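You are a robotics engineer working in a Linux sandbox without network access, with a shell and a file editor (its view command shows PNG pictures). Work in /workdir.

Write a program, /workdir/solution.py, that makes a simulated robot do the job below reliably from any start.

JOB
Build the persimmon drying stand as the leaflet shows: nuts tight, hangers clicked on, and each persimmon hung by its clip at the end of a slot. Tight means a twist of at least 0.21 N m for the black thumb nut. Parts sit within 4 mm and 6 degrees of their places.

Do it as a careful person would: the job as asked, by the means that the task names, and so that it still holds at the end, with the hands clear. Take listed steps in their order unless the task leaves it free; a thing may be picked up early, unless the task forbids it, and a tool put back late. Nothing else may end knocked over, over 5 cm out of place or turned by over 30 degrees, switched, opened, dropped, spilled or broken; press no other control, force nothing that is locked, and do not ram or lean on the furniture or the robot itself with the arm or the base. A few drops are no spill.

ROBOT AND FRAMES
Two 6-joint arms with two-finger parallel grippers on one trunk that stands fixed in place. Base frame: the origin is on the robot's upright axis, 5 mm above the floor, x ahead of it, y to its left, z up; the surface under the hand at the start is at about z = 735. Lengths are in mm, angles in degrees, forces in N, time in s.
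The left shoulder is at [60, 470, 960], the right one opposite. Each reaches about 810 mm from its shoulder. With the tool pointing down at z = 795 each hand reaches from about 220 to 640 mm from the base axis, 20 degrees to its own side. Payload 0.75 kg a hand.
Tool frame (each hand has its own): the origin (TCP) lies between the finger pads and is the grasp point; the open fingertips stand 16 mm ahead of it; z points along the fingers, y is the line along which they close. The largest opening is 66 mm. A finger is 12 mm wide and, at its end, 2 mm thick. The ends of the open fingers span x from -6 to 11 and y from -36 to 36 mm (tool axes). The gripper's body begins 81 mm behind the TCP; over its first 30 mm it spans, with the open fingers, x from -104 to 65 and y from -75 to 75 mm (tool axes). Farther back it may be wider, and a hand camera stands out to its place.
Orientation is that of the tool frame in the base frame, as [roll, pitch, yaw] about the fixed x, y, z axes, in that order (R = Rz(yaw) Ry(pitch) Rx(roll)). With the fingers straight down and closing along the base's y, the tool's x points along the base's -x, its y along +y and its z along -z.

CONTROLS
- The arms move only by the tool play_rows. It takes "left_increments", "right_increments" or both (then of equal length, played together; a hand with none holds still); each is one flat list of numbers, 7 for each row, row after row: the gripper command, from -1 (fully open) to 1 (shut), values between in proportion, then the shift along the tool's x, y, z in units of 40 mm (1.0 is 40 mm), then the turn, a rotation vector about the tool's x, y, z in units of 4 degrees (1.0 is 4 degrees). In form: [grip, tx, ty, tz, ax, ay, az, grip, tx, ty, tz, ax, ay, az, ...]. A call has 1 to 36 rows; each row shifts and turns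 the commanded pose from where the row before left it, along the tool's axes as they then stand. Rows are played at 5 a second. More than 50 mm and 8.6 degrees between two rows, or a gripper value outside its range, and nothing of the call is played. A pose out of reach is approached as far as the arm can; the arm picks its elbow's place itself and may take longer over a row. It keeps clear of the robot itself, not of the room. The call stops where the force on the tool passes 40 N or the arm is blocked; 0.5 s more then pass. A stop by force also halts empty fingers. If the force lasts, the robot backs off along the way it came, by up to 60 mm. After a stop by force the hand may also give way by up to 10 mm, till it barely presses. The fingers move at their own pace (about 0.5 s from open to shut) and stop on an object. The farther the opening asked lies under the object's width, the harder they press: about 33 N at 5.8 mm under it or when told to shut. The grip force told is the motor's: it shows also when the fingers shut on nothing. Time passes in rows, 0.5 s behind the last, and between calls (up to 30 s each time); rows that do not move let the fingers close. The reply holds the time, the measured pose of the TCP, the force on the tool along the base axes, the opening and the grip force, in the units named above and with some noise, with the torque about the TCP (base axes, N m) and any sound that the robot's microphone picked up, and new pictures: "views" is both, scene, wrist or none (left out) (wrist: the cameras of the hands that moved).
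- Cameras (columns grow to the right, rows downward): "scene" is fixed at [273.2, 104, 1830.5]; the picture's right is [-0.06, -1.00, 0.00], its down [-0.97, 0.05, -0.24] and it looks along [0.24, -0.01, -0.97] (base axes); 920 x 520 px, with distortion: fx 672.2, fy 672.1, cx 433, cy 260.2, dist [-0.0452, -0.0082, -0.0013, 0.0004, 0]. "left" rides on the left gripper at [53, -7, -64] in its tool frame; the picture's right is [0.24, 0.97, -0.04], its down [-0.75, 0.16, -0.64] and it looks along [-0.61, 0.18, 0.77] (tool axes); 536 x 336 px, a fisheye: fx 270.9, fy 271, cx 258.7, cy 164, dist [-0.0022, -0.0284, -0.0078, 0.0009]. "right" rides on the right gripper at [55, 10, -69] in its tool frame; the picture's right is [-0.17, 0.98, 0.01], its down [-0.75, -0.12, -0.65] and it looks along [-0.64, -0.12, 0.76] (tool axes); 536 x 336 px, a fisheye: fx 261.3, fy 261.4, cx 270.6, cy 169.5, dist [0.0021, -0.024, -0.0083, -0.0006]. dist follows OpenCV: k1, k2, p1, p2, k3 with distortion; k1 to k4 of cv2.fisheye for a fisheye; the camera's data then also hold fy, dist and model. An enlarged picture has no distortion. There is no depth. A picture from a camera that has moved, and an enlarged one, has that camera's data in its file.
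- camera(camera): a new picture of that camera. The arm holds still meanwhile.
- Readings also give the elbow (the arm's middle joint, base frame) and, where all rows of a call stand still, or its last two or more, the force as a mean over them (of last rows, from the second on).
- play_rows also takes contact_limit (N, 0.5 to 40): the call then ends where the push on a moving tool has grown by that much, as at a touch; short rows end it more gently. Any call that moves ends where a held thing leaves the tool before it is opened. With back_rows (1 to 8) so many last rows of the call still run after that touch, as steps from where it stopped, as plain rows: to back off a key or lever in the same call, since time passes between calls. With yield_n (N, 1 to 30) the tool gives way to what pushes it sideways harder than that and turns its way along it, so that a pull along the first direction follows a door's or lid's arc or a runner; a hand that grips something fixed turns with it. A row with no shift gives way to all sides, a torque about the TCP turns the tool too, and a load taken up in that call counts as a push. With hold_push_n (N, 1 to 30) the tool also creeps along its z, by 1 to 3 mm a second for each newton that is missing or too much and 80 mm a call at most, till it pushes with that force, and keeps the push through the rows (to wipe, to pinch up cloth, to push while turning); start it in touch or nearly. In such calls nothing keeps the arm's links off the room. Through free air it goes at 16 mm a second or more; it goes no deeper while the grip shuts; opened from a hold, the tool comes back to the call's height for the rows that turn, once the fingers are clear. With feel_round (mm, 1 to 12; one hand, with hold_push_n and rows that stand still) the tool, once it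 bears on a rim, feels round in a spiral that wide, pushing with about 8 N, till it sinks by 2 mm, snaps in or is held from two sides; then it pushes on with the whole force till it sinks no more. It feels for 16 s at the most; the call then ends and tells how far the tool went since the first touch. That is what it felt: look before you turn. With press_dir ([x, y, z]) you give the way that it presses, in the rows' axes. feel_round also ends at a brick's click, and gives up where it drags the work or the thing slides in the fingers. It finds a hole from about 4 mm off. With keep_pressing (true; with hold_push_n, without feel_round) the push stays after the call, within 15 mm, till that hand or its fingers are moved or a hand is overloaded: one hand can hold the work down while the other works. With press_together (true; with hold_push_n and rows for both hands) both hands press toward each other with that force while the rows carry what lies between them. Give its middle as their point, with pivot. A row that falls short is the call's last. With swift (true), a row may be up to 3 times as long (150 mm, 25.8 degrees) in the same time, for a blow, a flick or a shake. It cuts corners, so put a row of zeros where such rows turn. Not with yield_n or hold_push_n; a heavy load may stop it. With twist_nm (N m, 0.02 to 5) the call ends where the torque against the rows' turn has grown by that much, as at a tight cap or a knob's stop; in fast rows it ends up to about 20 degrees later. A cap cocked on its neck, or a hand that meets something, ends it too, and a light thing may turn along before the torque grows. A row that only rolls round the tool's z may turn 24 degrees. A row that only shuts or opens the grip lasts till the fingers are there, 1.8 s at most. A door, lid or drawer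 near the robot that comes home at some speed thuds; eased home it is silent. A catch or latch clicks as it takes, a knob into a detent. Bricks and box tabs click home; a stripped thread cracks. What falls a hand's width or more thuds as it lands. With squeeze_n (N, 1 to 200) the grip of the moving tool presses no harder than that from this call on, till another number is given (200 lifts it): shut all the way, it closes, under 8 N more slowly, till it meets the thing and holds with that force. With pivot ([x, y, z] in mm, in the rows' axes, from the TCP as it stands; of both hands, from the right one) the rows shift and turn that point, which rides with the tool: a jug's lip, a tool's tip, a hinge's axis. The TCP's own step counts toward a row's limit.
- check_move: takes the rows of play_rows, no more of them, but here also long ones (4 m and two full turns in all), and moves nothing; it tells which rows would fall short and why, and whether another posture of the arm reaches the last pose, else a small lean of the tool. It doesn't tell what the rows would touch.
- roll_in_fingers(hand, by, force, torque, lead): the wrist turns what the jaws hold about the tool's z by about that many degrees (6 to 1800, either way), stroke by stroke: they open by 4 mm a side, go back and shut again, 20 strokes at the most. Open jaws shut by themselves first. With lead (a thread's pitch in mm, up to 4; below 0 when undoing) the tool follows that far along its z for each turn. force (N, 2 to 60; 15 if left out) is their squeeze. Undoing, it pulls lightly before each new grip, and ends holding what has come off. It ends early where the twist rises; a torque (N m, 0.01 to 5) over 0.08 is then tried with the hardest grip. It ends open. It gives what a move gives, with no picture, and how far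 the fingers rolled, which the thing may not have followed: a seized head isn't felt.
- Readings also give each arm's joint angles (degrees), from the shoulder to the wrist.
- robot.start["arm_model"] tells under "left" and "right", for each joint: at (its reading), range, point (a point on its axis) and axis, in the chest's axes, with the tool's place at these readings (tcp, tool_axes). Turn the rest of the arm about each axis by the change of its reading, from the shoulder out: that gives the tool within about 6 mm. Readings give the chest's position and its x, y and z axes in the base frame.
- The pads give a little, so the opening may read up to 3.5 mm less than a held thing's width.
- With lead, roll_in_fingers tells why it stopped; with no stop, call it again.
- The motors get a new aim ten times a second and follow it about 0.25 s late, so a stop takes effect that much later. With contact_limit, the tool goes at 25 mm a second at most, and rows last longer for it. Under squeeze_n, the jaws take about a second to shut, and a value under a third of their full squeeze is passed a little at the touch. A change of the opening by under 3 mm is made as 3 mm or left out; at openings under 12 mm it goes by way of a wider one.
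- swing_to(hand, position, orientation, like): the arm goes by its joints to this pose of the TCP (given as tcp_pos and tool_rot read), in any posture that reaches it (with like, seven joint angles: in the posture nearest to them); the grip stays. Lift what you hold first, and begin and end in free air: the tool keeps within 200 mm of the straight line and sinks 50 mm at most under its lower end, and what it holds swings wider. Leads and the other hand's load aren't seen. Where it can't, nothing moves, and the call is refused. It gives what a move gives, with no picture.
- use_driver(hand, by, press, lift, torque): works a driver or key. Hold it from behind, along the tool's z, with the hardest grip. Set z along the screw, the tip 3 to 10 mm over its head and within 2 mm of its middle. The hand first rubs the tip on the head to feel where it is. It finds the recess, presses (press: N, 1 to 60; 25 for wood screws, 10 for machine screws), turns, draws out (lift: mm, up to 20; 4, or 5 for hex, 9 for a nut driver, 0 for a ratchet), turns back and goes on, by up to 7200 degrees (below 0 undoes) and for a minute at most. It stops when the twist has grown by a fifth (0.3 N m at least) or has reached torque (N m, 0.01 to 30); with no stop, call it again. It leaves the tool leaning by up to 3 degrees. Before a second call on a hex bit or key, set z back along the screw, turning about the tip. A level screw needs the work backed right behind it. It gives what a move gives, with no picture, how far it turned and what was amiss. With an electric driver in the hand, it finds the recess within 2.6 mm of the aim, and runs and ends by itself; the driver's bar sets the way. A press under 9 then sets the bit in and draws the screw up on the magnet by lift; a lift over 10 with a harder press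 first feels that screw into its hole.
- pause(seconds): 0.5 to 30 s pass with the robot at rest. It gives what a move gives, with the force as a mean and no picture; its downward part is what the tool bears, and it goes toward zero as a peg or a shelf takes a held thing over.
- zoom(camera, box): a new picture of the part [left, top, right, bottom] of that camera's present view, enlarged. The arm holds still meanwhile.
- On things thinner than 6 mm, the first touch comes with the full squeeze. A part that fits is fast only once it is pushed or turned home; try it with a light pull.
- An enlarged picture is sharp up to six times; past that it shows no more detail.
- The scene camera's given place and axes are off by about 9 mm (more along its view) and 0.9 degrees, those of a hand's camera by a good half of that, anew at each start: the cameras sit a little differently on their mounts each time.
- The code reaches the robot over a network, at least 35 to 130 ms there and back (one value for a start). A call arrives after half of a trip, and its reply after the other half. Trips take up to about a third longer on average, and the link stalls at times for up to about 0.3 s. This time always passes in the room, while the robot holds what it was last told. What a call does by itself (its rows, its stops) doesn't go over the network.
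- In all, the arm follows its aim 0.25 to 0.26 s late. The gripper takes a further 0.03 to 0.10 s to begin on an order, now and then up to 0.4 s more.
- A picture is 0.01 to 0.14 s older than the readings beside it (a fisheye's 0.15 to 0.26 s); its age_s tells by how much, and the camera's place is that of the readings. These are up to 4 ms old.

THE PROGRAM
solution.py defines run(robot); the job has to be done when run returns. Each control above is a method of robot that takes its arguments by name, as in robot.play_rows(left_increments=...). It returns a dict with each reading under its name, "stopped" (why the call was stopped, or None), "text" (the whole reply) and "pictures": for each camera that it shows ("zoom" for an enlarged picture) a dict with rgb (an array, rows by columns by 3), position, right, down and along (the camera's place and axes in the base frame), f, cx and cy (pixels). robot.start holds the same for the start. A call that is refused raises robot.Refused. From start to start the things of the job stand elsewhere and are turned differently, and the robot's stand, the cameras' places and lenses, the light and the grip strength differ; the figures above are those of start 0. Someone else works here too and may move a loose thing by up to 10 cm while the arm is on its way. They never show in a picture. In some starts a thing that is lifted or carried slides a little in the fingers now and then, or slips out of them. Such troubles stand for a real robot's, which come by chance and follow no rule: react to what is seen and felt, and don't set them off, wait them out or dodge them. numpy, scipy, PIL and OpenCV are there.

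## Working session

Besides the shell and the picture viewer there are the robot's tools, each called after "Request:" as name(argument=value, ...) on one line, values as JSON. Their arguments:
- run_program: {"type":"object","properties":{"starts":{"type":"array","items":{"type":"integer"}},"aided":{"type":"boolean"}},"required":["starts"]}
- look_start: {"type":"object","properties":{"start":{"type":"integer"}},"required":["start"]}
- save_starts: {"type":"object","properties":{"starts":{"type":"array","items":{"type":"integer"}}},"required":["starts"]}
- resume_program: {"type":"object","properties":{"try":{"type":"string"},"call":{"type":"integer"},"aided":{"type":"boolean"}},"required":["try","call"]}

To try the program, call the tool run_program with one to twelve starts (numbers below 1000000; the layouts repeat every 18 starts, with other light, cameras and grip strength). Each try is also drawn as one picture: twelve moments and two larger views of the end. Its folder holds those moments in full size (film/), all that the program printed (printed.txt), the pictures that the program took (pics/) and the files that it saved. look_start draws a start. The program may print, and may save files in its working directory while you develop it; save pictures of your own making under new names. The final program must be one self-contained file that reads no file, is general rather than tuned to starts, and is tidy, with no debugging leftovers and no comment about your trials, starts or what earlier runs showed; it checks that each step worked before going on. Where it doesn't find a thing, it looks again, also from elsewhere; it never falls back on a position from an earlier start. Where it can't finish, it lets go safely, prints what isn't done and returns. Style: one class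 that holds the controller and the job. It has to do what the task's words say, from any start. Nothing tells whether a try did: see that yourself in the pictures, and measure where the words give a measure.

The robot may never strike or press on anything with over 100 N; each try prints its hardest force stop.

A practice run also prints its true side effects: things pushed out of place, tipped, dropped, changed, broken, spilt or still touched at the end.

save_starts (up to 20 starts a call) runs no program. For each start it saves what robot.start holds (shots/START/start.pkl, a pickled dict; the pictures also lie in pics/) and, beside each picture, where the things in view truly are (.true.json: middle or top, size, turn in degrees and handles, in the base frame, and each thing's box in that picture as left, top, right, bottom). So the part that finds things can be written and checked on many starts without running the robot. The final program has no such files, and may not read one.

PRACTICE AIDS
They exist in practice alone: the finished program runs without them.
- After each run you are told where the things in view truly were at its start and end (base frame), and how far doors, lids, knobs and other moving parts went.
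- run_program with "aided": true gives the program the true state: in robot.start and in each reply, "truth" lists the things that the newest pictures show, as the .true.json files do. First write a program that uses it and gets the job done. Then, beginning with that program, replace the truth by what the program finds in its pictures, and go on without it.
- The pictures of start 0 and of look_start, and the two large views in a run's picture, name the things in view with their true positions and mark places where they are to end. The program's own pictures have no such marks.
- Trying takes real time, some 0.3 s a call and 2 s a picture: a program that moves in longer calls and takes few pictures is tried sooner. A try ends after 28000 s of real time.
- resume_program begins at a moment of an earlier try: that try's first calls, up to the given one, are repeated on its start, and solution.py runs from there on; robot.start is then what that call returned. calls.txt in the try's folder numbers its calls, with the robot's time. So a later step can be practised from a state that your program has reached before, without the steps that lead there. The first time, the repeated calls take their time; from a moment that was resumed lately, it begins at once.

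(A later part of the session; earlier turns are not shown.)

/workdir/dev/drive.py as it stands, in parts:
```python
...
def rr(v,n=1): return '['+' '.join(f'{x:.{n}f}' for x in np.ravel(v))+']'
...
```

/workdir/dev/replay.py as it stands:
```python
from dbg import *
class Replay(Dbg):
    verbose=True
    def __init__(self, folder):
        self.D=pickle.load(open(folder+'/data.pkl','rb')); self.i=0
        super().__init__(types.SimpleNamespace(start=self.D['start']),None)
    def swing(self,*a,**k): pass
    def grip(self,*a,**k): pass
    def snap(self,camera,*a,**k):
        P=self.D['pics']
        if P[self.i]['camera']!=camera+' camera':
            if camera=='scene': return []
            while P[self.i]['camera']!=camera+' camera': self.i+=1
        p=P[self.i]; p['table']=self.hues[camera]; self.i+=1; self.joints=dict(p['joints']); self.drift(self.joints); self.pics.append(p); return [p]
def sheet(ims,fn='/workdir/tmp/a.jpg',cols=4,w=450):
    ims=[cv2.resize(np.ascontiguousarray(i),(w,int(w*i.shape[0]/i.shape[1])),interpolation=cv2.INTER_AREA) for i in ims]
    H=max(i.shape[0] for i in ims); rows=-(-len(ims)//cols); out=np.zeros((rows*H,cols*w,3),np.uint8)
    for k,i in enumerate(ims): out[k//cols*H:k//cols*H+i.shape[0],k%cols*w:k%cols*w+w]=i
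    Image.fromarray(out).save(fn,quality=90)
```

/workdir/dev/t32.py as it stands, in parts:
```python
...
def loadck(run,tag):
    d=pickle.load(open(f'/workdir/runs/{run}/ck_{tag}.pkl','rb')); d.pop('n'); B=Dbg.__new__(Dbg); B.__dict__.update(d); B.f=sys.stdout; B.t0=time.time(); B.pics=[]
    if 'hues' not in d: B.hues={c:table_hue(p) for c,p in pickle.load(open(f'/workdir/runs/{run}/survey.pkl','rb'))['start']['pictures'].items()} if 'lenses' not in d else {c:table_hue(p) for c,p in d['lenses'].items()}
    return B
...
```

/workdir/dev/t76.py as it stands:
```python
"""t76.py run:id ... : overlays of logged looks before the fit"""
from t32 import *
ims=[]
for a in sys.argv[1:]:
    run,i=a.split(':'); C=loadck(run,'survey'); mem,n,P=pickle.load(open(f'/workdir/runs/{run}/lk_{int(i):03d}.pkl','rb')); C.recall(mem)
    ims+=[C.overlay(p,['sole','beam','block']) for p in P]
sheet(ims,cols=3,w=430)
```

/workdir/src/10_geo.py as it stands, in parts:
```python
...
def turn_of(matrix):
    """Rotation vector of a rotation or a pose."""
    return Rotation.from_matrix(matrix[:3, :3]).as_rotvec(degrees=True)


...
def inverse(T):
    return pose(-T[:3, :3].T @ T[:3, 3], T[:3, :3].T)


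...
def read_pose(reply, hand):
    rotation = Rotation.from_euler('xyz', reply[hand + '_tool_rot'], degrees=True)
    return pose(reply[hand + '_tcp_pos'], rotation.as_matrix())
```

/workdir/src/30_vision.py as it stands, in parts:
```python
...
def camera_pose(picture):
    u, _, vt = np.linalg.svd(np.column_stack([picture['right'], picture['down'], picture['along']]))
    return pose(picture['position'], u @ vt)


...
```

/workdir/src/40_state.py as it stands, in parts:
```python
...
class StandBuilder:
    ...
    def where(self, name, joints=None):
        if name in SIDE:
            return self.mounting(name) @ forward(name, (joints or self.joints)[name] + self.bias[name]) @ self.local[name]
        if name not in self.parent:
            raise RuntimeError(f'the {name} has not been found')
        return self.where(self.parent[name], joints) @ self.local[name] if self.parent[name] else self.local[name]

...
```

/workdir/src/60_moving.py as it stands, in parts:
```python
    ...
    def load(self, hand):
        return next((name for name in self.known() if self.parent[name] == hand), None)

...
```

Request:
run_program(starts=[244,213,215,236,248,228,224,237], aided=true)

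```text
start 244: the program ran to its end; ended at 1650 s after 1131 calls; force stops 0; side effects: none; picture: runs/053_start244/film.png
truly, at the start (base frame, mm): drying stand sole middle [566.0, 6.0, 748.0], turned -80.0 degrees; notched beam middle [409.0, 13.0, 746.0], turned -80.0 degrees; stand post middle [648.0, -217.0, 819.0], turned -88.0 degrees; stand post middle [713.0, -212.0, 819.0], turned 95.0 degrees; peeled persimmon middle [324.0, 104.0, 773.0], turned -95.0 degrees; peeled persimmon middle [417.0, 264.0, 773.0], turned -71.0 degrees; peeled persimmon middle [565.0, 269.0, 773.0], turned -70.0 degrees; peeled persimmon middle [416.0, 397.0, 773.0], turned -75.0 degrees; peeled persimmon middle [480.0, 333.0, 773.0], turned -72.0 degrees; peeled persimmon middle [573.0, 357.0, 773.0], turned -61.0 degrees; black thumb nut middle [344.0, -126.0, 743.0], turned -120.0 degrees; black thumb nut middle [431.0, -230.0, 743.0], turned -99.0 degrees; green fruit hanger middle [418.0, -352.0, 751.0], turned -13.0 degrees; green fruit hanger middle [572.0, -331.0, 751.0], turned -1.0 degrees; green fruit hanger middle [697.0, -377.0, 751.0], turned 28.0 degrees
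truly, at the end (base frame, mm): drying stand sole middle [353.0, 1.0, 748.0], turned -89.0 degrees; notched beam middle [353.0, 0.0, 878.0], turned -89.0 degrees; stand post middle [355.0, -136.0, 819.0], turned 90.0 degrees; stand post middle [352.0, 138.0, 819.0], turned 180.0 degrees; peeled persimmon middle [403.0, 1.0, 862.0], turned 44.0 degrees; peeled persimmon middle [404.0, -72.0, 862.0], turned -39.0 degrees; peeled persimmon middle [402.0, 74.0, 862.0], turned -89.0 degrees; peeled persimmon middle [304.0, 0.0, 862.0], turned 177.0 degrees; peeled persimmon middle [304.0, -74.0, 862.0], turned -61.0 degrees; peeled persimmon middle [303.0, 73.0, 862.0], turned -116.0 degrees; black thumb nut middle [352.0, 138.0, 898.0], turned -13.0 degrees; black thumb nut middle [355.0, -136.0, 898.0], turned 41.0 degrees; green fruit hanger middle [354.0, -73.0, 886.0], turned -89.0 degrees; green fruit hanger middle [353.0, 0.0, 886.0], turned 91.0 degrees; green fruit hanger middle [352.0, 73.0, 886.0], turned 90.0 degrees

start 213: the program ran to its end; ended at 1528 s after 1055 calls; force stops 0; side effects: none; picture: runs/053_start213/film.png
truly, at the start (base frame, mm): drying stand sole middle [591.0, 102.0, 746.0], turned -95.0 degrees; notched beam middle [446.0, 111.0, 744.0], turned -84.0 degrees; stand post middle [543.0, -181.0, 811.0], turned 87.0 degrees; stand post middle [602.0, -184.0, 811.0], turned 87.0 degrees; peeled persimmon middle [319.0, 213.0, 769.0], turned -79.0 degrees; peeled persimmon middle [528.0, 311.0, 769.0], turned -97.0 degrees; peeled persimmon middle [599.0, 300.0, 769.0], turned -102.0 degrees; peeled persimmon middle [306.0, 367.0, 769.0], turned -103.0 degrees; peeled persimmon middle [508.0, 388.0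, 769.0], turned -89.0 degrees; peeled persimmon middle [612.0, 443.0, 769.0], turned -104.0 degrees; black thumb nut middle [373.0, -106.0, 741.0], turned -58.0 degrees; black thumb nut middle [433.0, -122.0, 741.0], turned -66.0 degrees; green fruit hanger middle [475.0, -366.0, 749.0], turned -14.0 degrees; green fruit hanger middle [584.0, -354.0, 749.0], turned 32.0 degrees; green fruit hanger middle [737.0, -210.0, 749.0], turned 19.0 degrees; post block middle [572.0, -183.0, 746.0], turned -93.0 degrees
truly, at the end (base frame, mm): drying stand sole middle [342.0, -3.0, 746.0], turned -91.0 degrees; notched beam middle [341.0, -3.0, 865.0], turned -90.0 degrees; stand post middle [341.0, -128.0, 811.0], turned 89.0 degrees; stand post middle [343.0, 121.0, 811.0], turned 179.0 degrees; peeled persimmon middle [296.0, -3.0, 850.0], turned -28.0 degrees; peeled persimmon middle [386.0, -70.0, 850.0], turned 176.0 degrees; peeled persimmon middle [387.0, -3.0, 850.0], turned -167.0 degrees; peeled persimmon middle [387.0, 63.0, 850.0], turned 152.0 degrees; peeled persimmon middle [295.0, -69.0, 850.0], turned 172.0 degrees; peeled persimmon middle [297.0, 63.0, 850.0], turned -133.0 degrees; black thumb nut middle [341.0, -128.0, 883.0], turned -156.0 degrees; black thumb nut middle [343.0, 121.0, 883.0], turned -6.0 degrees; green fruit hanger middle [341.0, -70.0, 872.0], turned -90.0 degrees; green fruit hanger middle [341.0, -3.0, 872.0], turned 90.0 degrees; green fruit hanger middle [342.0, 63.0, 872.0], turned 90.0 degrees

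start 215: the program ran to its end; ended at 2416 s after 1487 calls; force stops 0; side effects: none; picture: runs/053_start215/film.png
truly, at the start (base frame, mm): drying stand sole middle [596.0, 95.0, 746.0], turned -83.0 degrees; notched beam middle [456.0, 32.0, 744.0], turned -84.0 degrees; stand post middle [578.0, -150.0, 821.0], turned 91.0 degrees; stand post middle [645.0, -155.0, 821.0], turned -3.0 degrees; peeled persimmon middle [343.0, 255.0, 773.0], turned -107.0 degrees; peeled persimmon middle [479.0, 320.0, 773.0], turned -92.0 degrees; peeled persimmon middle [617.0, 329.0, 773.0], turned -122.0 degrees; peeled persimmon middle [386.0, 367.0, 773.0], turned -110.0 degrees; peeled persimmon middle [494.0, 452.0, 773.0], turned -90.0 degrees; peeled persimmon middle [595.0, 420.0, 773.0], turned -101.0 degrees; black thumb nut middle [338.0, -48.0, 741.0], turned -75.0 degrees; black thumb nut middle [398.0, -97.0, 741.0], turned -62.0 degrees; green fruit hanger middle [477.0, -343.0, 750.0], turned 2.0 degrees; green fruit hanger middle [562.0, -294.0, 750.0], turned -15.0 degrees; green fruit hanger middle [689.0, -282.0, 750.0], turned -7.0 degrees; post block middle [612.0, -152.0, 746.0], turned -93.0 degrees
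truly, at the end (base frame, mm): drying stand sole middle [345.0, 3.0, 746.0], turned -92.0 degrees; notched beam middle [345.0, 3.0, 882.0], turned -92.0 degrees; stand post middle [341.0, -139.0, 821.0], turned 87.0 degrees; stand post middle [349.0, 145.0, 821.0], turned 87.0 degrees; peeled persimmon middle [291.0, -72.0, 865.0], turned -50.0 degrees; peeled persimmon middle [394.0, -74.0, 865.0], turned 162.0 degrees; peeled persimmon middle [398.0, 78.0, 865.0], turned -153.0 degrees; peeled persimmon middle [396.0, 1.0, 865.0], turned 141.0 degrees; peeled persimmon middle [293.0, 4.0, 865.0], turned -107.0 degrees; peeled persimmon middle [295.0, 80.0, 865.0], turned -160.0 degrees; black thumb nut middle [341.0, -139.0, 902.0], turned 62.0 degrees; black thumb nut middle [349.0, 145.0, 902.0], turned -64.0 degrees; green fruit hanger middle [343.0, -73.0, 890.0], turned 88.0 degrees; green fruit hanger middle [345.0, 3.0, 890.0], turned 88.0 degrees; green fruit hanger middle [347.0, 79.0, 890.0], turned 88.0 degrees

start 236: the program ran to its end; ended at 1671 s after 1109 calls; force stops 0; side effects: none; picture: runs/053_start236/film.png
truly, at the start (base frame, mm): drying stand sole middle [594.0, 92.0, 746.0], turned -101.0 degrees; notched beam middle [395.0, 34.0, 744.0], turned -84.0 degrees; stand post middle [625.0, -180.0, 815.0], turned 98.0 degrees; stand post middle [687.0, -170.0, 815.0], turned 98.0 degrees; peeled persimmon middle [412.0, 307.0, 770.0], turned -105.0 degrees; peeled persimmon middle [486.0, 338.0, 770.0], turned -83.0 degrees; peeled persimmon middle [636.0, 320.0, 770.0], turned -98.0 degrees; peeled persimmon middle [274.0, 381.0, 770.0], turned -64.0 degrees; peeled persimmon middle [433.0, 407.0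, 770.0], turned -104.0 degrees; peeled persimmon middle [492.0, 446.0, 770.0], turned -89.0 degrees; black thumb nut middle [524.0, -205.0, 741.0], turned -96.0 degrees; black thumb nut middle [543.0, -132.0, 741.0], turned -92.0 degrees; green fruit hanger middle [480.0, -374.0, 749.0], turned 9.0 degrees; green fruit hanger middle [572.0, -333.0, 749.0], turned 11.0 degrees; green fruit hanger middle [678.0, -328.0, 749.0], turned -23.0 degrees; post block middle [656.0, -175.0, 746.0], turned -82.0 degrees
truly, at the end (base frame, mm): drying stand sole middle [357.0, -2.0, 746.0], turned -90.0 degrees; notched beam middle [356.0, -2.0, 872.0], turned -90.0 degrees; stand post middle [356.0, -134.0, 815.0], turned 89.0 degrees; stand post middle [358.0, 130.0, 815.0], turned 178.0 degrees; peeled persimmon middle [404.0, -73.0, 857.0], turned 147.0 degrees; peeled persimmon middle [404.0, -3.0, 857.0], turned -162.0 degrees; peeled persimmon middle [308.0, -2.0, 857.0], turned -134.0 degrees; peeled persimmon middle [405.0, 68.0, 857.0], turned 173.0 degrees; peeled persimmon middle [308.0, -73.0, 857.0], turned 135.0 degrees; peeled persimmon middle [309.0, 69.0, 857.0], turned -172.0 degrees; black thumb nut middle [358.0, 130.0, 891.0], turned -68.0 degrees; black thumb nut middle [356.0, -134.0, 891.0], turned -155.0 degrees; green fruit hanger middle [356.0, -73.0, 880.0], turned -91.0 degrees; green fruit hanger middle [356.0, -2.0, 880.0], turned 89.0 degrees; green fruit hanger middle [357.0, 68.0, 880.0], turned 89.0 degrees

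start 248: the program ran to its end; ended at 1888 s after 1191 calls; force stops 0; side effects: none; picture: runs/053_start248/film.png
truly, at the start (base frame, mm): drying stand sole middle [529.0, 162.0, 757.0], turned -80.0 degrees; notched beam middle [401.0, 111.0, 755.0], turned -76.0 degrees; stand post middle [546.0, -66.0, 830.0], turned 101.0 degrees; stand post middle [611.0, -53.0, 830.0], turned 101.0 degrees; peeled persimmon middle [336.0, 349.0, 783.0], turned -76.0 degrees; peeled persimmon middle [421.0, 370.0, 783.0], turned -81.0 degrees; peeled persimmon middle [559.0, 394.0, 783.0], turned -83.0 degrees; peeled persimmon middle [250.0, 386.0, 783.0], turned -77.0 degrees; peeled persimmon middle [391.0, 460.0, 783.0], turned -85.0 degrees; peeled persimmon middle [637.0, 482.0, 783.0], turned -84.0 degrees; black thumb nut middle [455.0, -112.0, 752.0], turned -28.0 degrees; black thumb nut middle [352.0, -115.0, 752.0], turned -59.0 degrees; green fruit hanger middle [452.0, -284.0, 760.0], turned -26.0 degrees; green fruit hanger middle [572.0, -229.0, 760.0], turned 20.0 degrees; green fruit hanger middle [643.0, -248.0, 760.0], turned 28.0 degrees; post block middle [579.0, -60.0, 757.0], turned -79.0 degrees
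truly, at the end (base frame, mm): drying stand sole middle [360.0, 33.0, 757.0], turned -89.0 degrees; notched beam middle [360.0, 33.0, 890.0], turned 91.0 degrees; stand post middle [361.0, -107.0, 830.0], turned 90.0 degrees; stand post middle [358.0, 172.0, 830.0], turned -180.0 degrees; peeled persimmon middle [309.0, 32.0, 874.0], turned -119.0 degrees; peeled persimmon middle [411.0, -40.0, 874.0], turned 156.0 degrees; peeled persimmon middle [410.0, 107.0, 874.0], turned -157.0 degrees; peeled persimmon middle [410.0, 34.0, 874.0], turned 154.0 degrees; peeled persimmon middle [310.0, -42.0, 874.0], turned -86.0 degrees; peeled persimmon middle [308.0, 107.0, 874.0], turned -113.0 degrees; black thumb nut middle [358.0, 172.0, 910.0], turned -117.0 degrees; black thumb nut middle [361.0, -107.0, 910.0], turned -138.0 degrees; green fruit hanger middle [360.0, -41.0, 898.0], turned -90.0 degrees; green fruit hanger middle [360.0, 33.0, 898.0], turned 91.0 degrees; green fruit hanger middle [359.0, 108.0, 898.0], turned 90.0 degrees

start 228: the program ran to its end; ended at 1261 s after 651 calls; force stops 0; side effects: ps nut is still touched; picture: runs/053_start228/film.png
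truly, at the start (base frame, mm): drying stand sole middle [610.0, 43.0, 753.0], turned -88.0 degrees; notched beam middle [486.0, 31.0, 751.0], turned -92.0 degrees; stand post middle [548.0, -174.0, 820.0], turned 71.0 degrees; stand post middle [606.0, -192.0, 820.0], turned 165.0 degrees; peeled persimmon middle [353.0, 296.0, 777.0], turned -80.0 degrees; peeled persimmon middle [442.0, 317.0, 777.0], turned -109.0 degrees; peeled persimmon middle [572.0, 314.0, 777.0], turned -61.0 degrees; peeled persimmon middle [360.0, 406.0, 777.0], turned -80.0 degrees; peeled persimmon middle [647.0, 309.0, 777.0], turned -95.0 degrees; peeled persimmon middle [543.0, 399.0, 777.0], turned -88.0 degrees; black thumb nut middle [490.0, -166.0, 749.0], turned -68.0 degrees; black thumb nut middle [447.0, -188.0, 749.0], turned -60.0 degrees; green fruit hanger middle [351.0, -211.0, 757.0], turned 17.0 degrees; green fruit hanger middle [539.0, -343.0, 757.0], turned -5.0 degrees; green fruit hanger middle [606.0, -343.0, 757.0], turned 12.0 degrees; post block middle [577.0, -183.0, 753.0], turned -107.0 degrees
truly, at the end (base frame, mm): drying stand sole middle [352.0, -1.0, 753.0], turned -88.0 degrees; notched beam middle [352.0, -1.0, 876.0], turned -88.0 degrees; stand post middle [357.0, -129.0, 820.0], turned 92.0 degrees; stand post middle [348.0, 127.0, 820.0], turned -88.0 degrees; peeled persimmon middle [353.0, 296.0, 777.0], turned -80.0 degrees; peeled persimmon middle [442.0, 317.0, 777.0], turned -109.0 degrees; peeled persimmon middle [572.0, 314.0, 777.0], turned -61.0 degrees; peeled persimmon middle [360.0, 406.0, 777.0], turned -80.0 degrees; peeled persimmon middle [647.0, 309.0, 777.0], turned -95.0 degrees; peeled persimmon middle [543.0,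 399.0, 777.0], turned -88.0 degrees; black thumb nut middle [476.0, 69.0, 749.0], turned -76.0 degrees; black thumb nut middle [356.0, -129.0, 902.0], turned -123.0 degrees; green fruit hanger middle [391.0, -289.0, 757.0], turned 60.0 degrees; green fruit hanger middle [539.0, -343.0, 757.0], turned -5.0 degrees; green fruit hanger middle [606.0, -343.0, 757.0], turned 12.0 degrees; post block middle [575.0, -183.0, 753.0], turned -107.0 degrees

start 224: the program ran to its end; ended at 1660 s after 1138 calls; force stops 0; side effects: none; picture: runs/053_start224/film.png
truly, at the start (base frame, mm): drying stand sole middle [613.0, 58.0, 757.0], turned -77.0 degrees; notched beam middle [465.0, 51.0, 755.0], turned -86.0 degrees; stand post middle [525.0, -193.0, 829.0], turned 90.0 degrees; stand post middle [591.0, -193.0, 829.0], turned 90.0 degrees; peeled persimmon middle [367.0, 201.0, 782.0], turned -89.0 degrees; peeled persimmon middle [469.0, 284.0, 782.0], turned -97.0 degrees; peeled persimmon middle [554.0, 310.0, 782.0], turned -102.0 degrees; peeled persimmon middle [409.0, 386.0, 782.0], turned -95.0 degrees; peeled persimmon middle [510.0, 371.0, 782.0], turned -70.0 degrees; peeled persimmon middle [653.0, 403.0, 782.0], turned -83.0 degrees; black thumb nut middle [406.0, -109.0, 752.0], turned -85.0 degrees; black thumb nut middle [376.0, -206.0, 752.0], turned -74.0 degrees; green fruit hanger middle [480.0, -364.0, 760.0], turned -36.0 degrees; green fruit hanger middle [583.0, -324.0, 760.0], turned -8.0 degrees; green fruit hanger middle [704.0, -310.0, 760.0], turned 35.0 degrees; post block middle [558.0, -193.0, 757.0], turned -90.0 degrees
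truly, at the end (base frame, mm): drying stand sole middle [344.0, 1.0, 757.0], turned -91.0 degrees; notched beam middle [344.0, 1.0, 889.0], turned -91.0 degrees; stand post middle [343.0, -137.0, 829.0], turned 89.0 degrees; stand post middle [346.0, 140.0, 829.0], turned 179.0 degrees; peeled persimmon middle [394.0, 1.0, 873.0], turned 126.0 degrees; peeled persimmon middle [394.0, -74.0, 873.0], turned 174.0 degrees; peeled persimmon middle [395.0, 74.0, 873.0], turned -159.0 degrees; peeled persimmon middle [293.0, -72.0, 873.0], turned -81.0 degrees; peeled persimmon middle [294.0, 1.0, 873.0], turned -86.0 degrees; peeled persimmon middle [295.0, 76.0, 873.0], turned -176.0 degrees; black thumb nut middle [346.0, 140.0, 908.0], turned 101.0 degrees; black thumb nut middle [343.0, -137.0, 908.0], turned -83.0 degrees; green fruit hanger middle [343.0, -73.0, 897.0], turned -91.0 degrees; green fruit hanger middle [344.0, 1.0, 897.0], turned 89.0 degrees; green fruit hanger middle [345.0, 75.0, 897.0], turned 89.0 degrees

start 237: the program ran to its end; ended at 1760 s after 1157 calls; force stops 0; side effects: none; picture: runs/053_start237/film.png
truly, at the start (base frame, mm): drying stand sole middle [596.0, -65.0, 754.0], turned -108.0 degrees; notched beam middle [375.0, -30.0, 752.0], turned -121.0 degrees; stand post middle [494.0, -320.0, 822.0], turned 75.0 degrees; stand post middle [553.0, -336.0, 822.0], turned 161.0 degrees; peeled persimmon middle [373.0, 181.0, 778.0], turned -103.0 degrees; peeled persimmon middle [482.0, 175.0, 778.0], turned -71.0 degrees; peeled persimmon middle [671.0, 149.0, 778.0], turned -94.0 degrees; peeled persimmon middle [496.0, 302.0, 778.0], turned -142.0 degrees; peeled persimmon middle [576.0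, 272.0, 778.0], turned -69.0 degrees; peeled persimmon middle [702.0, 250.0, 778.0], turned -95.0 degrees; black thumb nut middle [426.0, -266.0, 749.0], turned -99.0 degrees; black thumb nut middle [299.0, -298.0, 749.0], turned -129.0 degrees; green fruit hanger middle [370.0, -451.0, 757.0], turned 24.0 degrees; green fruit hanger middle [455.0, -444.0, 757.0], turned 6.0 degrees; green fruit hanger middle [572.0, -494.0, 757.0], turned 37.0 degrees; post block middle [524.0, -328.0, 754.0], turned -105.0 degrees
truly, at the end (base frame, mm): drying stand sole middle [352.0, 7.0, 754.0], turned -92.0 degrees; notched beam middle [352.0, 6.0, 878.0], turned -92.0 degrees; stand post middle [347.0, -123.0, 822.0], turned 88.0 degrees; stand post middle [358.0, 137.0, 822.0], turned 177.0 degrees; peeled persimmon middle [308.0, 78.0, 863.0], turned -154.0 degrees; peeled persimmon middle [402.0, 73.0, 863.0], turned 136.0 degrees; peeled persimmon middle [397.0, -65.0, 863.0], turned -106.0 degrees; peeled persimmon middle [400.0, 5.0, 863.0], turned 140.0 degrees; peeled persimmon middle [303.0, -61.0, 863.0], turned -143.0 degrees; peeled persimmon middle [305.0, 9.0, 863.0], turned -118.0 degrees; black thumb nut middle [347.0, -123.0, 896.0], turned 5.0 degrees; black thumb nut middle [358.0, 137.0, 896.0], turned -85.0 degrees; green fruit hanger middle [350.0, -63.0, 885.0], turned -92.0 degrees; green fruit hanger middle [352.0, 6.0, 885.0], turned -92.0 degrees; green fruit hanger middle [355.0, 75.0, 885.0], turned 87.0 degrees
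```

```bash
cd /workdir; for r in runs/053_*; do echo "== $r"; grep -E "TROUBLE|FOUND|ENDED|CPU|LOAD" $r/log.txt | sed 's/.*\[ *\([0-9]* *[0-9]*\)\] \(TROUBLE\|FOUND\|ENDED\|CPU\|LOAD\)/\1 \2/' | cut -c1-150; done
```

```text
== runs/053_start213
1828  1528 CPU 201 MB 329
== runs/053_start215
412   339 TROUBLE lay_out the sole or the beam did not follow the fingers
531   422 TROUBLE lay_out the sole or the beam did not follow the fingers
625   503 TROUBLE lay_out the sole or the beam did not follow the fingers
715   583 TROUBLE lay_out the sole or the beam did not follow the fingers
813   666 TROUBLE lay_out the sole or the beam did not follow the fingers
906   749 TROUBLE lay_out the sole or the beam did not follow the fingers
1006   838 TROUBLE lay_out the sole or the beam did not follow the fingers
1342  1155 TROUBLE mount_beam the arm was stopped: stopped in row 6 (right hand): the held thing left the tool; the commanded pose is now the measured
1376  1174 FOUND beam [338.1 31.8 759.4] 0.04 [2.1 -1.2 -1.0 0.5 0.0]
1685  1477 TROUBLE start_nut the nut 1 is askew in the fingers
1703  1491 LOAD nut 1 True [0.3 -0.0 2.4] tilt 0.09 [2.1 -1.4 -0.5 5.8 0.1]
2049  1761 TROUBLE click_hanger the hanger 1 has not clicked
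2074  1774 LOAD hanger 1 True [0.1 10.0 0.0] tilt 10.68 [2.3 -0.2 -1.5 0.4 -0.3]
2787  2416 CPU 475 MB 340
== runs/053_start224
259   205 TROUBLE lay_out the beam is not where it was
310   229 FOUND beam [415.2 70.2 741.9] 0.06 [4.2 1.2 -1.8 0.5 0.1]
729   611 TROUBLE start_nut the nut 1 is askew in the fingers
742   622 LOAD nut 1 True [-0.0 0.1 0.1] tilt 0.38 [4.6 0.8 -1.1 1.4 0.4]
765   628 TROUBLE start_nut the nut 1 cannot be moved
784   644 LOAD nut 1 True [0.1 -0.2 0.4] tilt 0.08 [4.5 1.5 -2.7 1.1 0.1]
1960  1660 CPU 248 MB 340
== runs/053_start228
386   250 TROUBLE lay_out the sole or the beam did not follow the fingers
519   342 TROUBLE lay_out the sole or the beam is not where it was
574   390 TROUBLE lay_out the sole or the beam is not where it was
710   503 FOUND beam [484.1 98.5 753.8] 179.95 [82.1 29.5 -32.6 -32.3 179.9]
720   503 TROUBLE lay_out the beam cannot be moved
766   555 FOUND sole [431.1 60.2 732.9] 0.06 [0.1 -5.8 -7.8 -0.3 0.1]
825   589 FOUND beam [472.5 81.0 778.5] 179.98 [70.5 12.0 -8.0 -32.4 180.0]
832   589 TROUBLE lay_out the beam cannot be moved
875   633 FOUND beam [402.5 65.1 755.9] 0.3 [0.5 -3.9 -9.6 -0.7 0.3]
1024   770 TROUBLE lay_out the nut 1 is not where it was
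1060   798 FOUND nut 1 [488.5 -172.2 733.8] 0.01 [-1.5 -6.2 -7.6 -0.5 0.0]
1305  1047 TROUBLE start_nut the nut 2 is not where it was
1341  1073 FOUND nut 2 [379.9 -219.4 735.1] 0.02 [-1.1 -6.4 -6.3 -0.2 0.0]
1383  1122 TROUBLE start_nut the nut 2 is askew in the fingers
1395  1131 LOAD nut 2 True [0.2 0.1 -0.8] tilt 0.41 [1.2 -4.2 -5.4 -1.6 0.4]
1413  1136 TROUBLE start_nut the nut 2 cannot be moved
1427  1151 LOAD nut 2 True [-0.2 -0.4 -0.2] tilt 0.47 [1.4 -3.9 -5.7 -1.4 0.5]
1445  1156 TROUBLE start_nut the nut 2 cannot be moved
1459  1171 LOAD nut 2 True [-0.2 0.0 -0.4] tilt 0.38 [1.1 -4.1 -5.2 -1.0 0.4]
1477  1176 TROUBLE start_nut the nut 2 cannot be moved
1491  1191 LOAD nut 2 True [0.1 0.1 -0.2] tilt 0.46 [0.8 -4.4 -5.6 -0.8 0.5]
1559  1261 TROUBLE start_nut the nut 2 is askew in the fingers
1559  1261 ENDED too many troubles
1559  1261 CPU 394 MB 362
== runs/053_start236
323   214 TROUBLE lay_out the arm was stopped: stopped in row 7 (left hand): the held thing left the tool; the commanded pose is now the measured one
392   238 FOUND beam [387.9 36.7 733.3] 0.02 [-12.1 0.7 0.0 -0.3 0.0]
2017  1671 CPU 239 MB 319
== runs/053_start237
326   193 TROUBLE lay_out the persimmon 5 is not where it was
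379   217 FOUND persimmon 5 [425.0 158.7 740.2] 0.01 [3.0 -1.3 -1.0 0.0 0.0]
1062   824 TROUBLE start_nut the nut 1 is askew in the fingers
1077   836 LOAD nut 1 True [-0.3 0.3 1.2] tilt 0.57 [2.9 -0.1 -1.8 0.5 -0.4]
1940  1572 TROUBLE hang_persimmon the persimmon 3 is 5.8 mm and 1 degrees off its place
2162  1760 CPU 261 MB 322
== runs/053_start244
1574  1275 TROUBLE hang_persimmon the arm was stopped: stopped in row 7 (left hand): the held thing left the tool; the commanded pose is now the measu
1613  1298 FOUND persimmon 4 [558.1 258.2 733.1] 0.04 [-7.9 -3.8 -1.3 0.0 0.0]
1972  1650 CPU 245 MB 340
== runs/053_start248
497   251 FOUND persimmon 6 [333.1 346.1 742.6] 0.02 [-2.9 -2.9 -1.0 0.0 0.0]
718   476 TROUBLE lay_out the sole or the beam did not follow the fingers
822   558 TROUBLE lay_out the sole or the beam did not follow the fingers
2254  1888 CPU 373 MB 336
```

```bash
cd /workdir; for r in 215 248 228; do f=runs/053_start$r/log.txt; n=$(grep -n "TOW" $f | head -1 | cut -d: -f1); m=$(grep -n "did not follow" $f | head -1 | cut -d: -f1); echo == $r; sed -n "$((n-4)),$((m))p" $f | grep -v -E "CK|refreshed|REPLY" | cut -c1-190 | awk 'NR<=12 {print; next} {a[NR]=$0} END {for(i=(NR-9>12?NR-9:13);i<=NR;i++) print a[i]}'; done; grep -h TOW runs/053_start215/log.txt | awk '{printf "%s %s ", $(NF-3),$(NF-2)}'
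```

```text
== 215
[ 350   296] SWING left [0.2 -0.7 1.0 -0.1 -0.3 0.1] 16
sole@59l,60r,61s:0.88 beam@59l,60r,61s:0.78 beam@59l,60r,61s:0.00 [ 364   309] look sole d[-0.3 -0.0 -0.1]0.1 e[2.5 -0.5 -0.9 -0.0 0.0] beam d[0.2 0.1 0.0]0.1 e[1.8 -0.2 -1.3 -0.1 0.3]
[ 393   323] settle 0 [0.0 0.6 -1.1] [0.0 0.6 -1.1] 0.35
[ 398   329] settle 1 [1.8 0.6 -1.6] [0.1 -0.3 -0.3] 0.26
[ 400   332] TOW left 5.5 top 758.81
[ 400   332] TOW right 51.4 top 758.81
[ 401   333]     l [580.1 234.1 746.9] lag [-0.77 0.42 0.70 -0.46 0.95 0.19] F [20 -5 9] o 0.0 
[ 401   333]     r [621.2 -43.9 760.0] lag [1.08 2.42 0.22 0.98 0.18 0.49] F [-10 -14 21] o 0.0 
[ 402   334]     l [580.1 234.7 745.6] lag [-0.06 0.08 -0.44 0.00 0.57 -0.05] F [14 -6 7] o 0.0 
[ 402   334]     r [620.9 -42.8 759.7] lag [-0.06 -0.18 0.36 -0.42 -0.11 0.64] F [-1 2 7] o 0.0 
[ 406   337]     l [579.6 234.4 816.7] lag [-0.07 -2.74 -1.19 -0.14 0.32 0.14] F [-2 1 -5] o 0.0 
[ 407   339]     r [622.2 -44.9 829.8] lag [0.12 -3.25 0.00 -0.33 0.20 -0.06] F [7 7 -6] o 0.0 
sole@62l,63r,64s:0.90 beam@62l,63r,64s:0.83 beam@62l,63r,64s:0.00 [ 412   339] look sole d[-2.9 -0.3 -0.2]1.0 e[2.7 -1.2 -0.2 0.4 0.0] beam d[0.0 -0.5 0.1]0.1 e[2.1 -0.2 -0.6 0.2 0.4]
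[ 412   339] TROUBLE lay_out the sole or the beam did not follow the fingers
== 248
beam@65l,66r,67s:0.88 [ 644   413] look beam d[0.1 -0.1 -0.2]0.6 e[-4.7 -2.5 -1.3 -0.0 0.5]
sole@68l,69r,70s:0.87 beam@68l,69r,70s:0.80 beam@68l,69r,70s:0.00 [ 672   435] look sole d[0.1 -0.3 -0.0]0.1 e[-4.4 -2.8 -2.1 -0.0 0.2] beam d[0.3 0.1 -0.4]0.2 e[-4.7 -2.4 -1.9 -0.0 0.3]
[ 693   450] settle 1 [-1.1 -0.8 -2.5] [-0.2 -0.4 -0.2] 0.27
[ 704   465] settle 5 [2.1 2.2 1.6] [0.0 -0.6 -0.6] 0.27
[ 706   468] TOW left 6.03 top 768.31
[ 706   468] TOW right 44.66 top 768.31
[ 707   469]     l [495.0 298.3 756.7] lag [-0.60 -1.89 -0.47 -0.45 0.47 0.37] F [6 1 -2] o 0.0 
[ 707   469]     r [551.4 24.3 766.0] lag [1.32 -1.09 0.27 1.32 0.15 -0.22] F [16 11 3] o 0.0 
[ 708   470]     l [471.8 297.7 759.5] lag [-0.70 -1.21 0.11 -0.29 0.36 0.10] F [13 -1 3] o 0.0 
[ 708   470]     r [520.8 23.2 769.1] lag [1.39 -0.62 0.88 1.11 0.39 0.39] F [14 10 6] o 0.0 
[ 709   471]     l [471.2 297.8 759.3] lag [0.04 0.12 -0.27 -0.02 0.25 -0.15] F [2 -0 6] o 0.0 
[ 709   471]     r [520.2 23.6 769.1] lag [-0.08 0.03 -0.09 0.13 0.03 0.03] F [0 3 6] o 0.0 
[ 711   474]     l [472.3 297.9 830.9] lag [-0.13 -2.11 -0.97 -0.03 0.36 -0.04] F [-1 1 -5] o 0.0 
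[ 713   476]     r [519.8 23.3 839.2] lag [-0.02 -3.48 -0.07 0.29 -0.34 -0.36] F [4 5 -4] o 0.0 
sole@71l,72r,73s:0.88 beam@71l,72r,73s:0.84 beam@71l,72r,73s:0.00 [ 718   476] look sole d[3.8 -2.6 -0.2]0.3 e[-4.9 -2.1 -1.7 -0.5 0.1] beam d[2.0 1.1 -0.0]0.0 e[-4.9 -2.5 -1.6 -0.5 0.3]
[ 718   476] TROUBLE lay_out the sole or the beam did not follow the fingers
== 228
beam@38l,39r,40s:0.86 beam@38l,39r,40s:0.00 [ 285   176] look beam d[0.2 -0.6 -0.4]0.3 e[0.5 -5.8 -7.6 -0.4 0.2]
sole@41l,42r,43s:0.60 sole@41l,42r,43s:0.00 sole@41l,42r,43s:0.00 sole@41l,42r,43s:0.00 sole@41l,42r,43s:0.00 sole@41l,42r,43s:0.00 sole@41l,42r,43s:0.00 sole@41l,42r,43s:0.00 beam@41l,42r,4
[ 341   217] settle 3 [1.0 -1.2 -1.0] [-0.5 0.8 -0.4] 0.23
[ 347   224] settle 1 [2.7 -1.3 0.4] [-0.2 0.6 0.2] 0.26
[ 349   226] TOW left 15.77 top 756.84
[ 349   226] TOW right 46.79 top 756.84
[ 350   227]     l [606.7 163.6 747.5] lag [-0.79 -2.37 0.55 -0.81 0.20 0.38] F [16 -3 0] o 0.0 
[ 350   227]     r [610.0 -83.7 748.1] lag [0.15 -1.91 0.20 0.22 -0.40 -0.07] F [9 9 2] o 0.0 
[ 352   228]     l [572.0 159.3 747.0] lag [-0.31 -2.13 0.41 -0.42 0.43 0.18] F [17 -8 -0] o 0.0 
[ 352   228]     r [582.8 -87.7 748.4] lag [0.52 -1.80 0.17 0.89 0.10 -0.34] F [13 11 0] o 0.0 
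[ 354   229]     l [546.2 161.4 751.1] lag [-0.63 -1.78 0.82 -0.34 0.08 0.05] F [16 -5 2] o 0.0 
[ 354   229]     r [557.0 -88.0 753.3] lag [0.64 -1.70 0.61 0.74 -0.31 0.08] F [11 8 2] o 0.0 
[ 374   242]     l [349.5 161.3 746.5] lag [-0.71 -0.28 0.97 -0.85 -0.05 -0.17] F [12 -6 8] o 0.0 
[ 374   242]     r [347.4 -96.0 741.5] lag [0.03 -2.58 0.04 -0.01 -0.10 -0.38] F [6 9 -6] o 0.0 
[ 375   243]     l [345.6 160.5 746.5] lag [-1.10 -0.36 0.92 -0.66 -0.04 -0.32] F [12 -3 10] o 0.0 
[ 375   243]     r [342.9 -99.1 741.5] lag [0.09 -2.45 -0.01 -0.08 -0.03 -0.06] F [6 8 -4] o 0.0 
[ 376   244]     l [345.6 160.5 746.5] lag [0.00 0.00 0.00 0.00 0.00 0.00] F [-3 3 8] o 0.0 
[ 376   244]     r [342.2 -99.9 739.8] lag [0.01 -0.18 -0.04 -0.11 0.01 0.00] F [-0 -0 4] o 0.0 
[ 379   247]     l [344.5 162.7 815.3] lag [0.13 -2.52 -0.35 -0.06 -0.13 0.20] F [2 -2 -4] o 0.0 
[ 380   250]     r [342.4 -100.1 809.4] lag [-0.08 -2.61 -0.71 0.62 0.01 -0.87] F [0 -1 -7] o 0.0 
sole@44l,45r,46s:0.00 sole@44l,45r,46s:0.00 sole@44l,45r,46s:0.00 sole@44l,45r,46s:0.00 sole@44l,45r,46s:0.00 sole@44l,45r,46s:0.00 sole@44l,45r,46s:0.00 sole@44l,45r,46s:0.00 beam@44l,45r,4
[ 386   250] TROUBLE lay_out the sole or the beam did not follow the fingers
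left 5.5 right 51.4 left 4.37 right 51.66 left 3.46 right 51.72 left 3.2 right 51.8 left 2.58 right 51.65 left 1.84 right 51.63 left 1.97 right 51.68 left 5.56 right 30.66 
```

```bash
cd /workdir; grep -E "@41l|@44l" runs/053_start228/log.txt | sed 's/[a-z]*@[0-9lrs,]*:0.00 //g' | cut -c1-250; cd dev; python t76.py 053_start228:41 053_start215:59 053_start215:62
```

```text
sole@41l,42r,43s:0.60 beam@41l,42r,43s:0.84 [ 317   199] look sole d[0.2 0.0 -0.2]0.1 e[0.6 -5.5 -8.5 -0.3 0.1] beam d[0.1 -0.0 -0.2]0.1 e[0.7 -5.7 -8.4 -0.2 0.2]
[ 386   250] look
```

View /workdir/tmp/a.jpg

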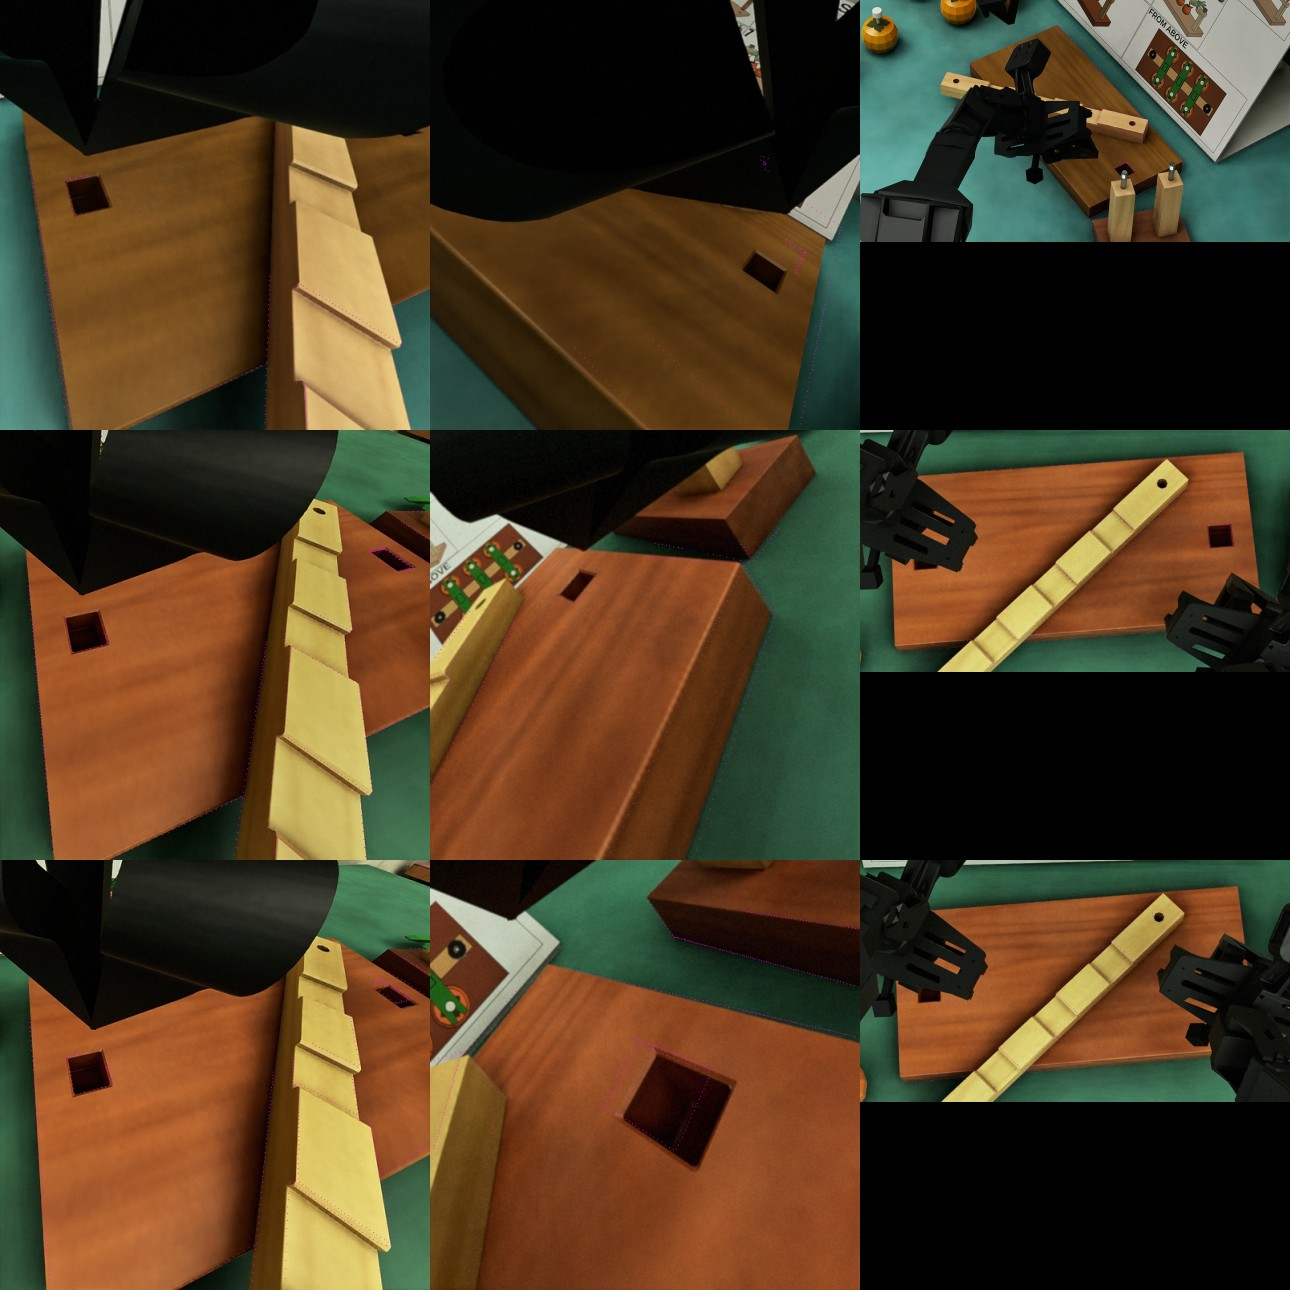

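```bash
cd /workdir; head -22 runs/053_start228/log.txt | sed 's/[a-z 0-9]*@[0-9lrs,]*:0.00 / /g' | cut -c1-220; grep -o "[a-z]* *[0-9]*@[0-9]*r:0.[1-9][0-9]" runs/053_start228/log.txt | tr '\n' ' '; cd dev; cat > t78.py <<'E'
from t32 import *
for run,tags in (('053_start228',['survey','sole','end']),('050_start246',['survey','end']),('053_start215',['survey','end'])):
  for tag in tags:
    B=loadck(run,tag); print(run,tag,round(B.scale,4),B.where('table')[2,3].round(1))
    for h in SIDE:
        c0=inverse(read_pose(B.robot.start,h))@camera_pose(B.lenses[h]) if hasattr(B,'robot') else None
        print('  ',h,rr(B.bias[h]),rr(B.local[h+' shoulder'][:3,3]-SHOULDER[h]),rr(turn_of(B.local[h+' shoulder'])),rr(B.local[h+' camera'][:3,3]),rr(B.local[h][:3,3]))
for i in (41,44):
    mem,n,P=pickle.load(open(f'/workdir/runs/053_start228/lk_{i:03d}.pkl','rb')); print([rr(p['joints']['right']) for p in P],[p.get('age_s') for p in P])
E
python t78.py
```

```text
[ 251   113] refreshed
[ 251   113] SURVEY 16 0.95 [0.2 -5.5 -7.7 0.0 0.1]
[ 251   113] CK survey 56
[ 252   113] GRASP beam left lean 25 w 26.6 [486 26 733]
beam@34l,35s:0.91 [ 261   152] look beam d[0.1 -0.2 0.1]0.0 e[0.3 -5.3 -7.9 -0.7 0.4]
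[ 264   158] settle 4 [-0.5 -2.7 -3.7] [0.7 -0.4 0.5] 0.14
beam@36l:0. [ 269   162] look beam d[0.1 0.0 0.0]0.2 e[-0.1 -5.6 -8.4 0.3 0.4]
beam@37l:0. [ 275   167] look beam d[-0.2 0.0 0.2]0.0 e[1.1 -6.2 -6.9 -0.3 0.2]
[ 279   172] settle 2 [-0.5 0.4 -5.2] [0.1 0.4 -0.4] 0.24
beam@38l,39r,40s:0. [ 285   176] look beam d[0.2 -0.6 -0.4]0.3 e[0.5 -5.8 -7.6 -0.4 0.2]
sole@41l,42r,43s:0.       beam@41l,42r,43s:0. [ 317   199] look sole d[0.2 0.0 -0.2]0.1 e[0.6 -5.5 -8.5 -0.3 0.1] beam d[0.1 -0.0 -0.2]0.1 e[0.7 -5.7 -8.4 -0.2 0.2]
[ 341   217] settle 3 [1.0 -1.2 -1.0] [-0.5 0.8 -0.4] 0.23
[ 347   224] settle 1 [2.7 -1.3 0.4] [-0.2 0.6 0.2] 0.26
[ 349   226] TOW left 15.77 top 756.84
[ 349   226] TOW right 46.79 top 756.84
[ 350   227]     l [606.7 163.6 747.5] lag [-0.79 -2.37 0.55 -0.81 0.20 0.38] F [16 -3 0] o 0.0 
[ 350   227]     r [610.0 -83.7 748.1] lag [0.15 -1.91 0.20 0.22 -0.40 -0.07] F [9 9 2] o 0.0 
[ 352   228]     l [572.0 159.3 747.0] lag [-0.31 -2.13 0.41 -0.42 0.43 0.18] F [17 -8 -0] o 0.0 
[ 352   228]     r [582.8 -87.7 748.4] lag [0.52 -1.80 0.17 0.89 0.10 -0.34] F [13 11 0] o 0.0 
[ 354   229]     l [546.2 161.4 751.1] lag [-0.63 -1.78 0.82 -0.34 0.08 0.05] F [16 -5 2] o 0.0 
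[ 354   229]     r [557.0 -88.0 753.3] lag [0.64 -1.70 0.61 0.74 -0.31 0.08] F [11 8 2] o 0.0 
[ 356   230]     l [521.8 162.7 753.2] lag [-0.82 -0.96 0.67 -0.57 0.81 -0.08] F [13 -4 4] o 0.0 
hanger 2@54r:0.64 hanger 2@55r:0.49 hanger 2@56r:0.61 hanger 2@56r:0.82 nut 1@137r:0.75 nut 1@138r:0.68 nut 1@139r:0.80 post 1@143r:0.82 post 1@144r:0.87 post 1@145r:0.86 sole@145r:0.87 post 2@151r:0.57 post 2@151r:0.82 post 2@152r:0.78 post 2@153r:0.81 sole@153r:0.90 beam@160r:0.74 beam@161r:0.84 nut 2@180r:0.66 nut 2@181r:0.45 nut 2@182r:0.70 beam@182r:0.89 nut 2@218r:0.65 nut 2@229r:0.64 nut 2@230r:0.66 nut 2@231r:0.70 beam@231r:0.86 053_start228 survey 0.9494 732.8
   left [-1.1 -0.1 0.2 3.0 -0.2 -1.9] [1.5 -6.5 -7.2] [0.3 -0.1 -0.0] [40.8 -5.9 -63.1] [-0.0 0.0 -0.0]
   right [0.5 0.4 2.1 -4.2 -2.1 -1.7] [0.3 5.4 7.7] [-0.1 1.0 -0.0] [41.6 7.2 -67.9] [-0.0 0.0 0.0]
053_start228 sole 0.9494 734.0
   left [-1.3 -0.1 0.2 3.0 -0.3 -1.9] [3.3 -6.3 -5.4] [0.3 0.0 0.0] [40.8 -5.9 -63.1] [-0.2 -0.2 -0.1]
   right [0.3 0.3 2.2 -4.1 -2.1 -1.8] [-1.8 5.0 6.9] [-0.1 0.7 -0.0] [41.2 7.4 -66.9] [-1.9 1.0 -0.5]
053_start228 end 0.9494 735.1
   left [-1.3 -0.2 0.2 3.0 -0.2 -2.0] [3.8 -6.5 -3.9] [0.3 0.1 0.0] [40.8 -5.8 -63.1] [0.0 0.5 -0.1]
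   right [0.5 -0.1 2.3 -4.0 -2.0 -2.0] [-1.1 3.7 7.1] [-0.2 0.7 -0.0] [40.7 7.9 -66.0] [-0.1 0.1 -0.1]
050_start246 survey 0.9483 741.2
   left [-0.9 0.4 0.2 3.0 -0.2 -1.9] [-0.8 -4.4 0.8] [-0.0 -0.4 -0.0] [47.7 -21.4 -65.0] [-0.0 0.0 -0.0]
   right [1.1 -0.6 -0.2 -3.5 1.1 -2.5] [0.9 1.2 -1.1] [-0.4 0.5 -0.0] [47.4 3.3 -60.6] [0.0 0.0 -0.0]
050_start246 end 0.9475 740.9
   left [-0.8 0.3 0.1 3.0 -0.2 -1.9] [-1.4 -5.4 0.6] [-0.0 -0.2 0.0] [47.8 -21.4 -65.2] [-0.0 -0.1 0.5]
   right [1.2 -0.6 -0.3 -3.5 1.1 -2.5] [1.3 0.4 -1.3] [-0.4 0.5 -0.0] [47.4 3.3 -60.7] [-0.0 -0.0 0.0]
053_start215 survey 1.051 732.1
   left [0.5 0.3 0.3 -1.6 0.0 0.1] [4.8 0.0 0.6] [-0.2 -0.3 -0.0] [46.2 -10.8 -66.6] [0.0 0.0 -0.0]
   right [-0.5 -0.8 0.4 1.9 -2.7 0.4] [-4.5 -3.3 0.6] [-0.2 0.5 -0.0] [42.3 17.5 -65.1] [0.0 0.0 -0.0]
053_start215 end 1.0509 732.3
   left [0.7 0.2 0.4 -1.6 0.1 0.1] [3.4 -0.9 0.6] [-0.2 -0.3 -0.0] [46.2 -10.9 -66.7] [-0.3 0.3 0.4]
   right [-0.3 -0.5 0.2 1.8 -2.8 0.4] [-4.4 -4.2 0.9] [-0.1 0.3 -0.0] [42.3 17.6 -65.3] [-0.1 0.0 0.0]
['[49.2 53.2 62.6 -54.0 51.6 37.4]', '[49.2 53.2 62.6 -54.0 51.6 37.4]', '[49.2 53.2 62.6 -54.0 51.6 37.4]'] [0.225, 0.191, 0.046]
['[57.9 27.3 97.8 -14.6 46.5 5.7]', '[57.9 27.3 97.8 -14.6 46.5 5.7]', '[57.9 27.3 97.8 -14.6 46.5 5.7]'] [0.215, 0.203, 0.048]
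```

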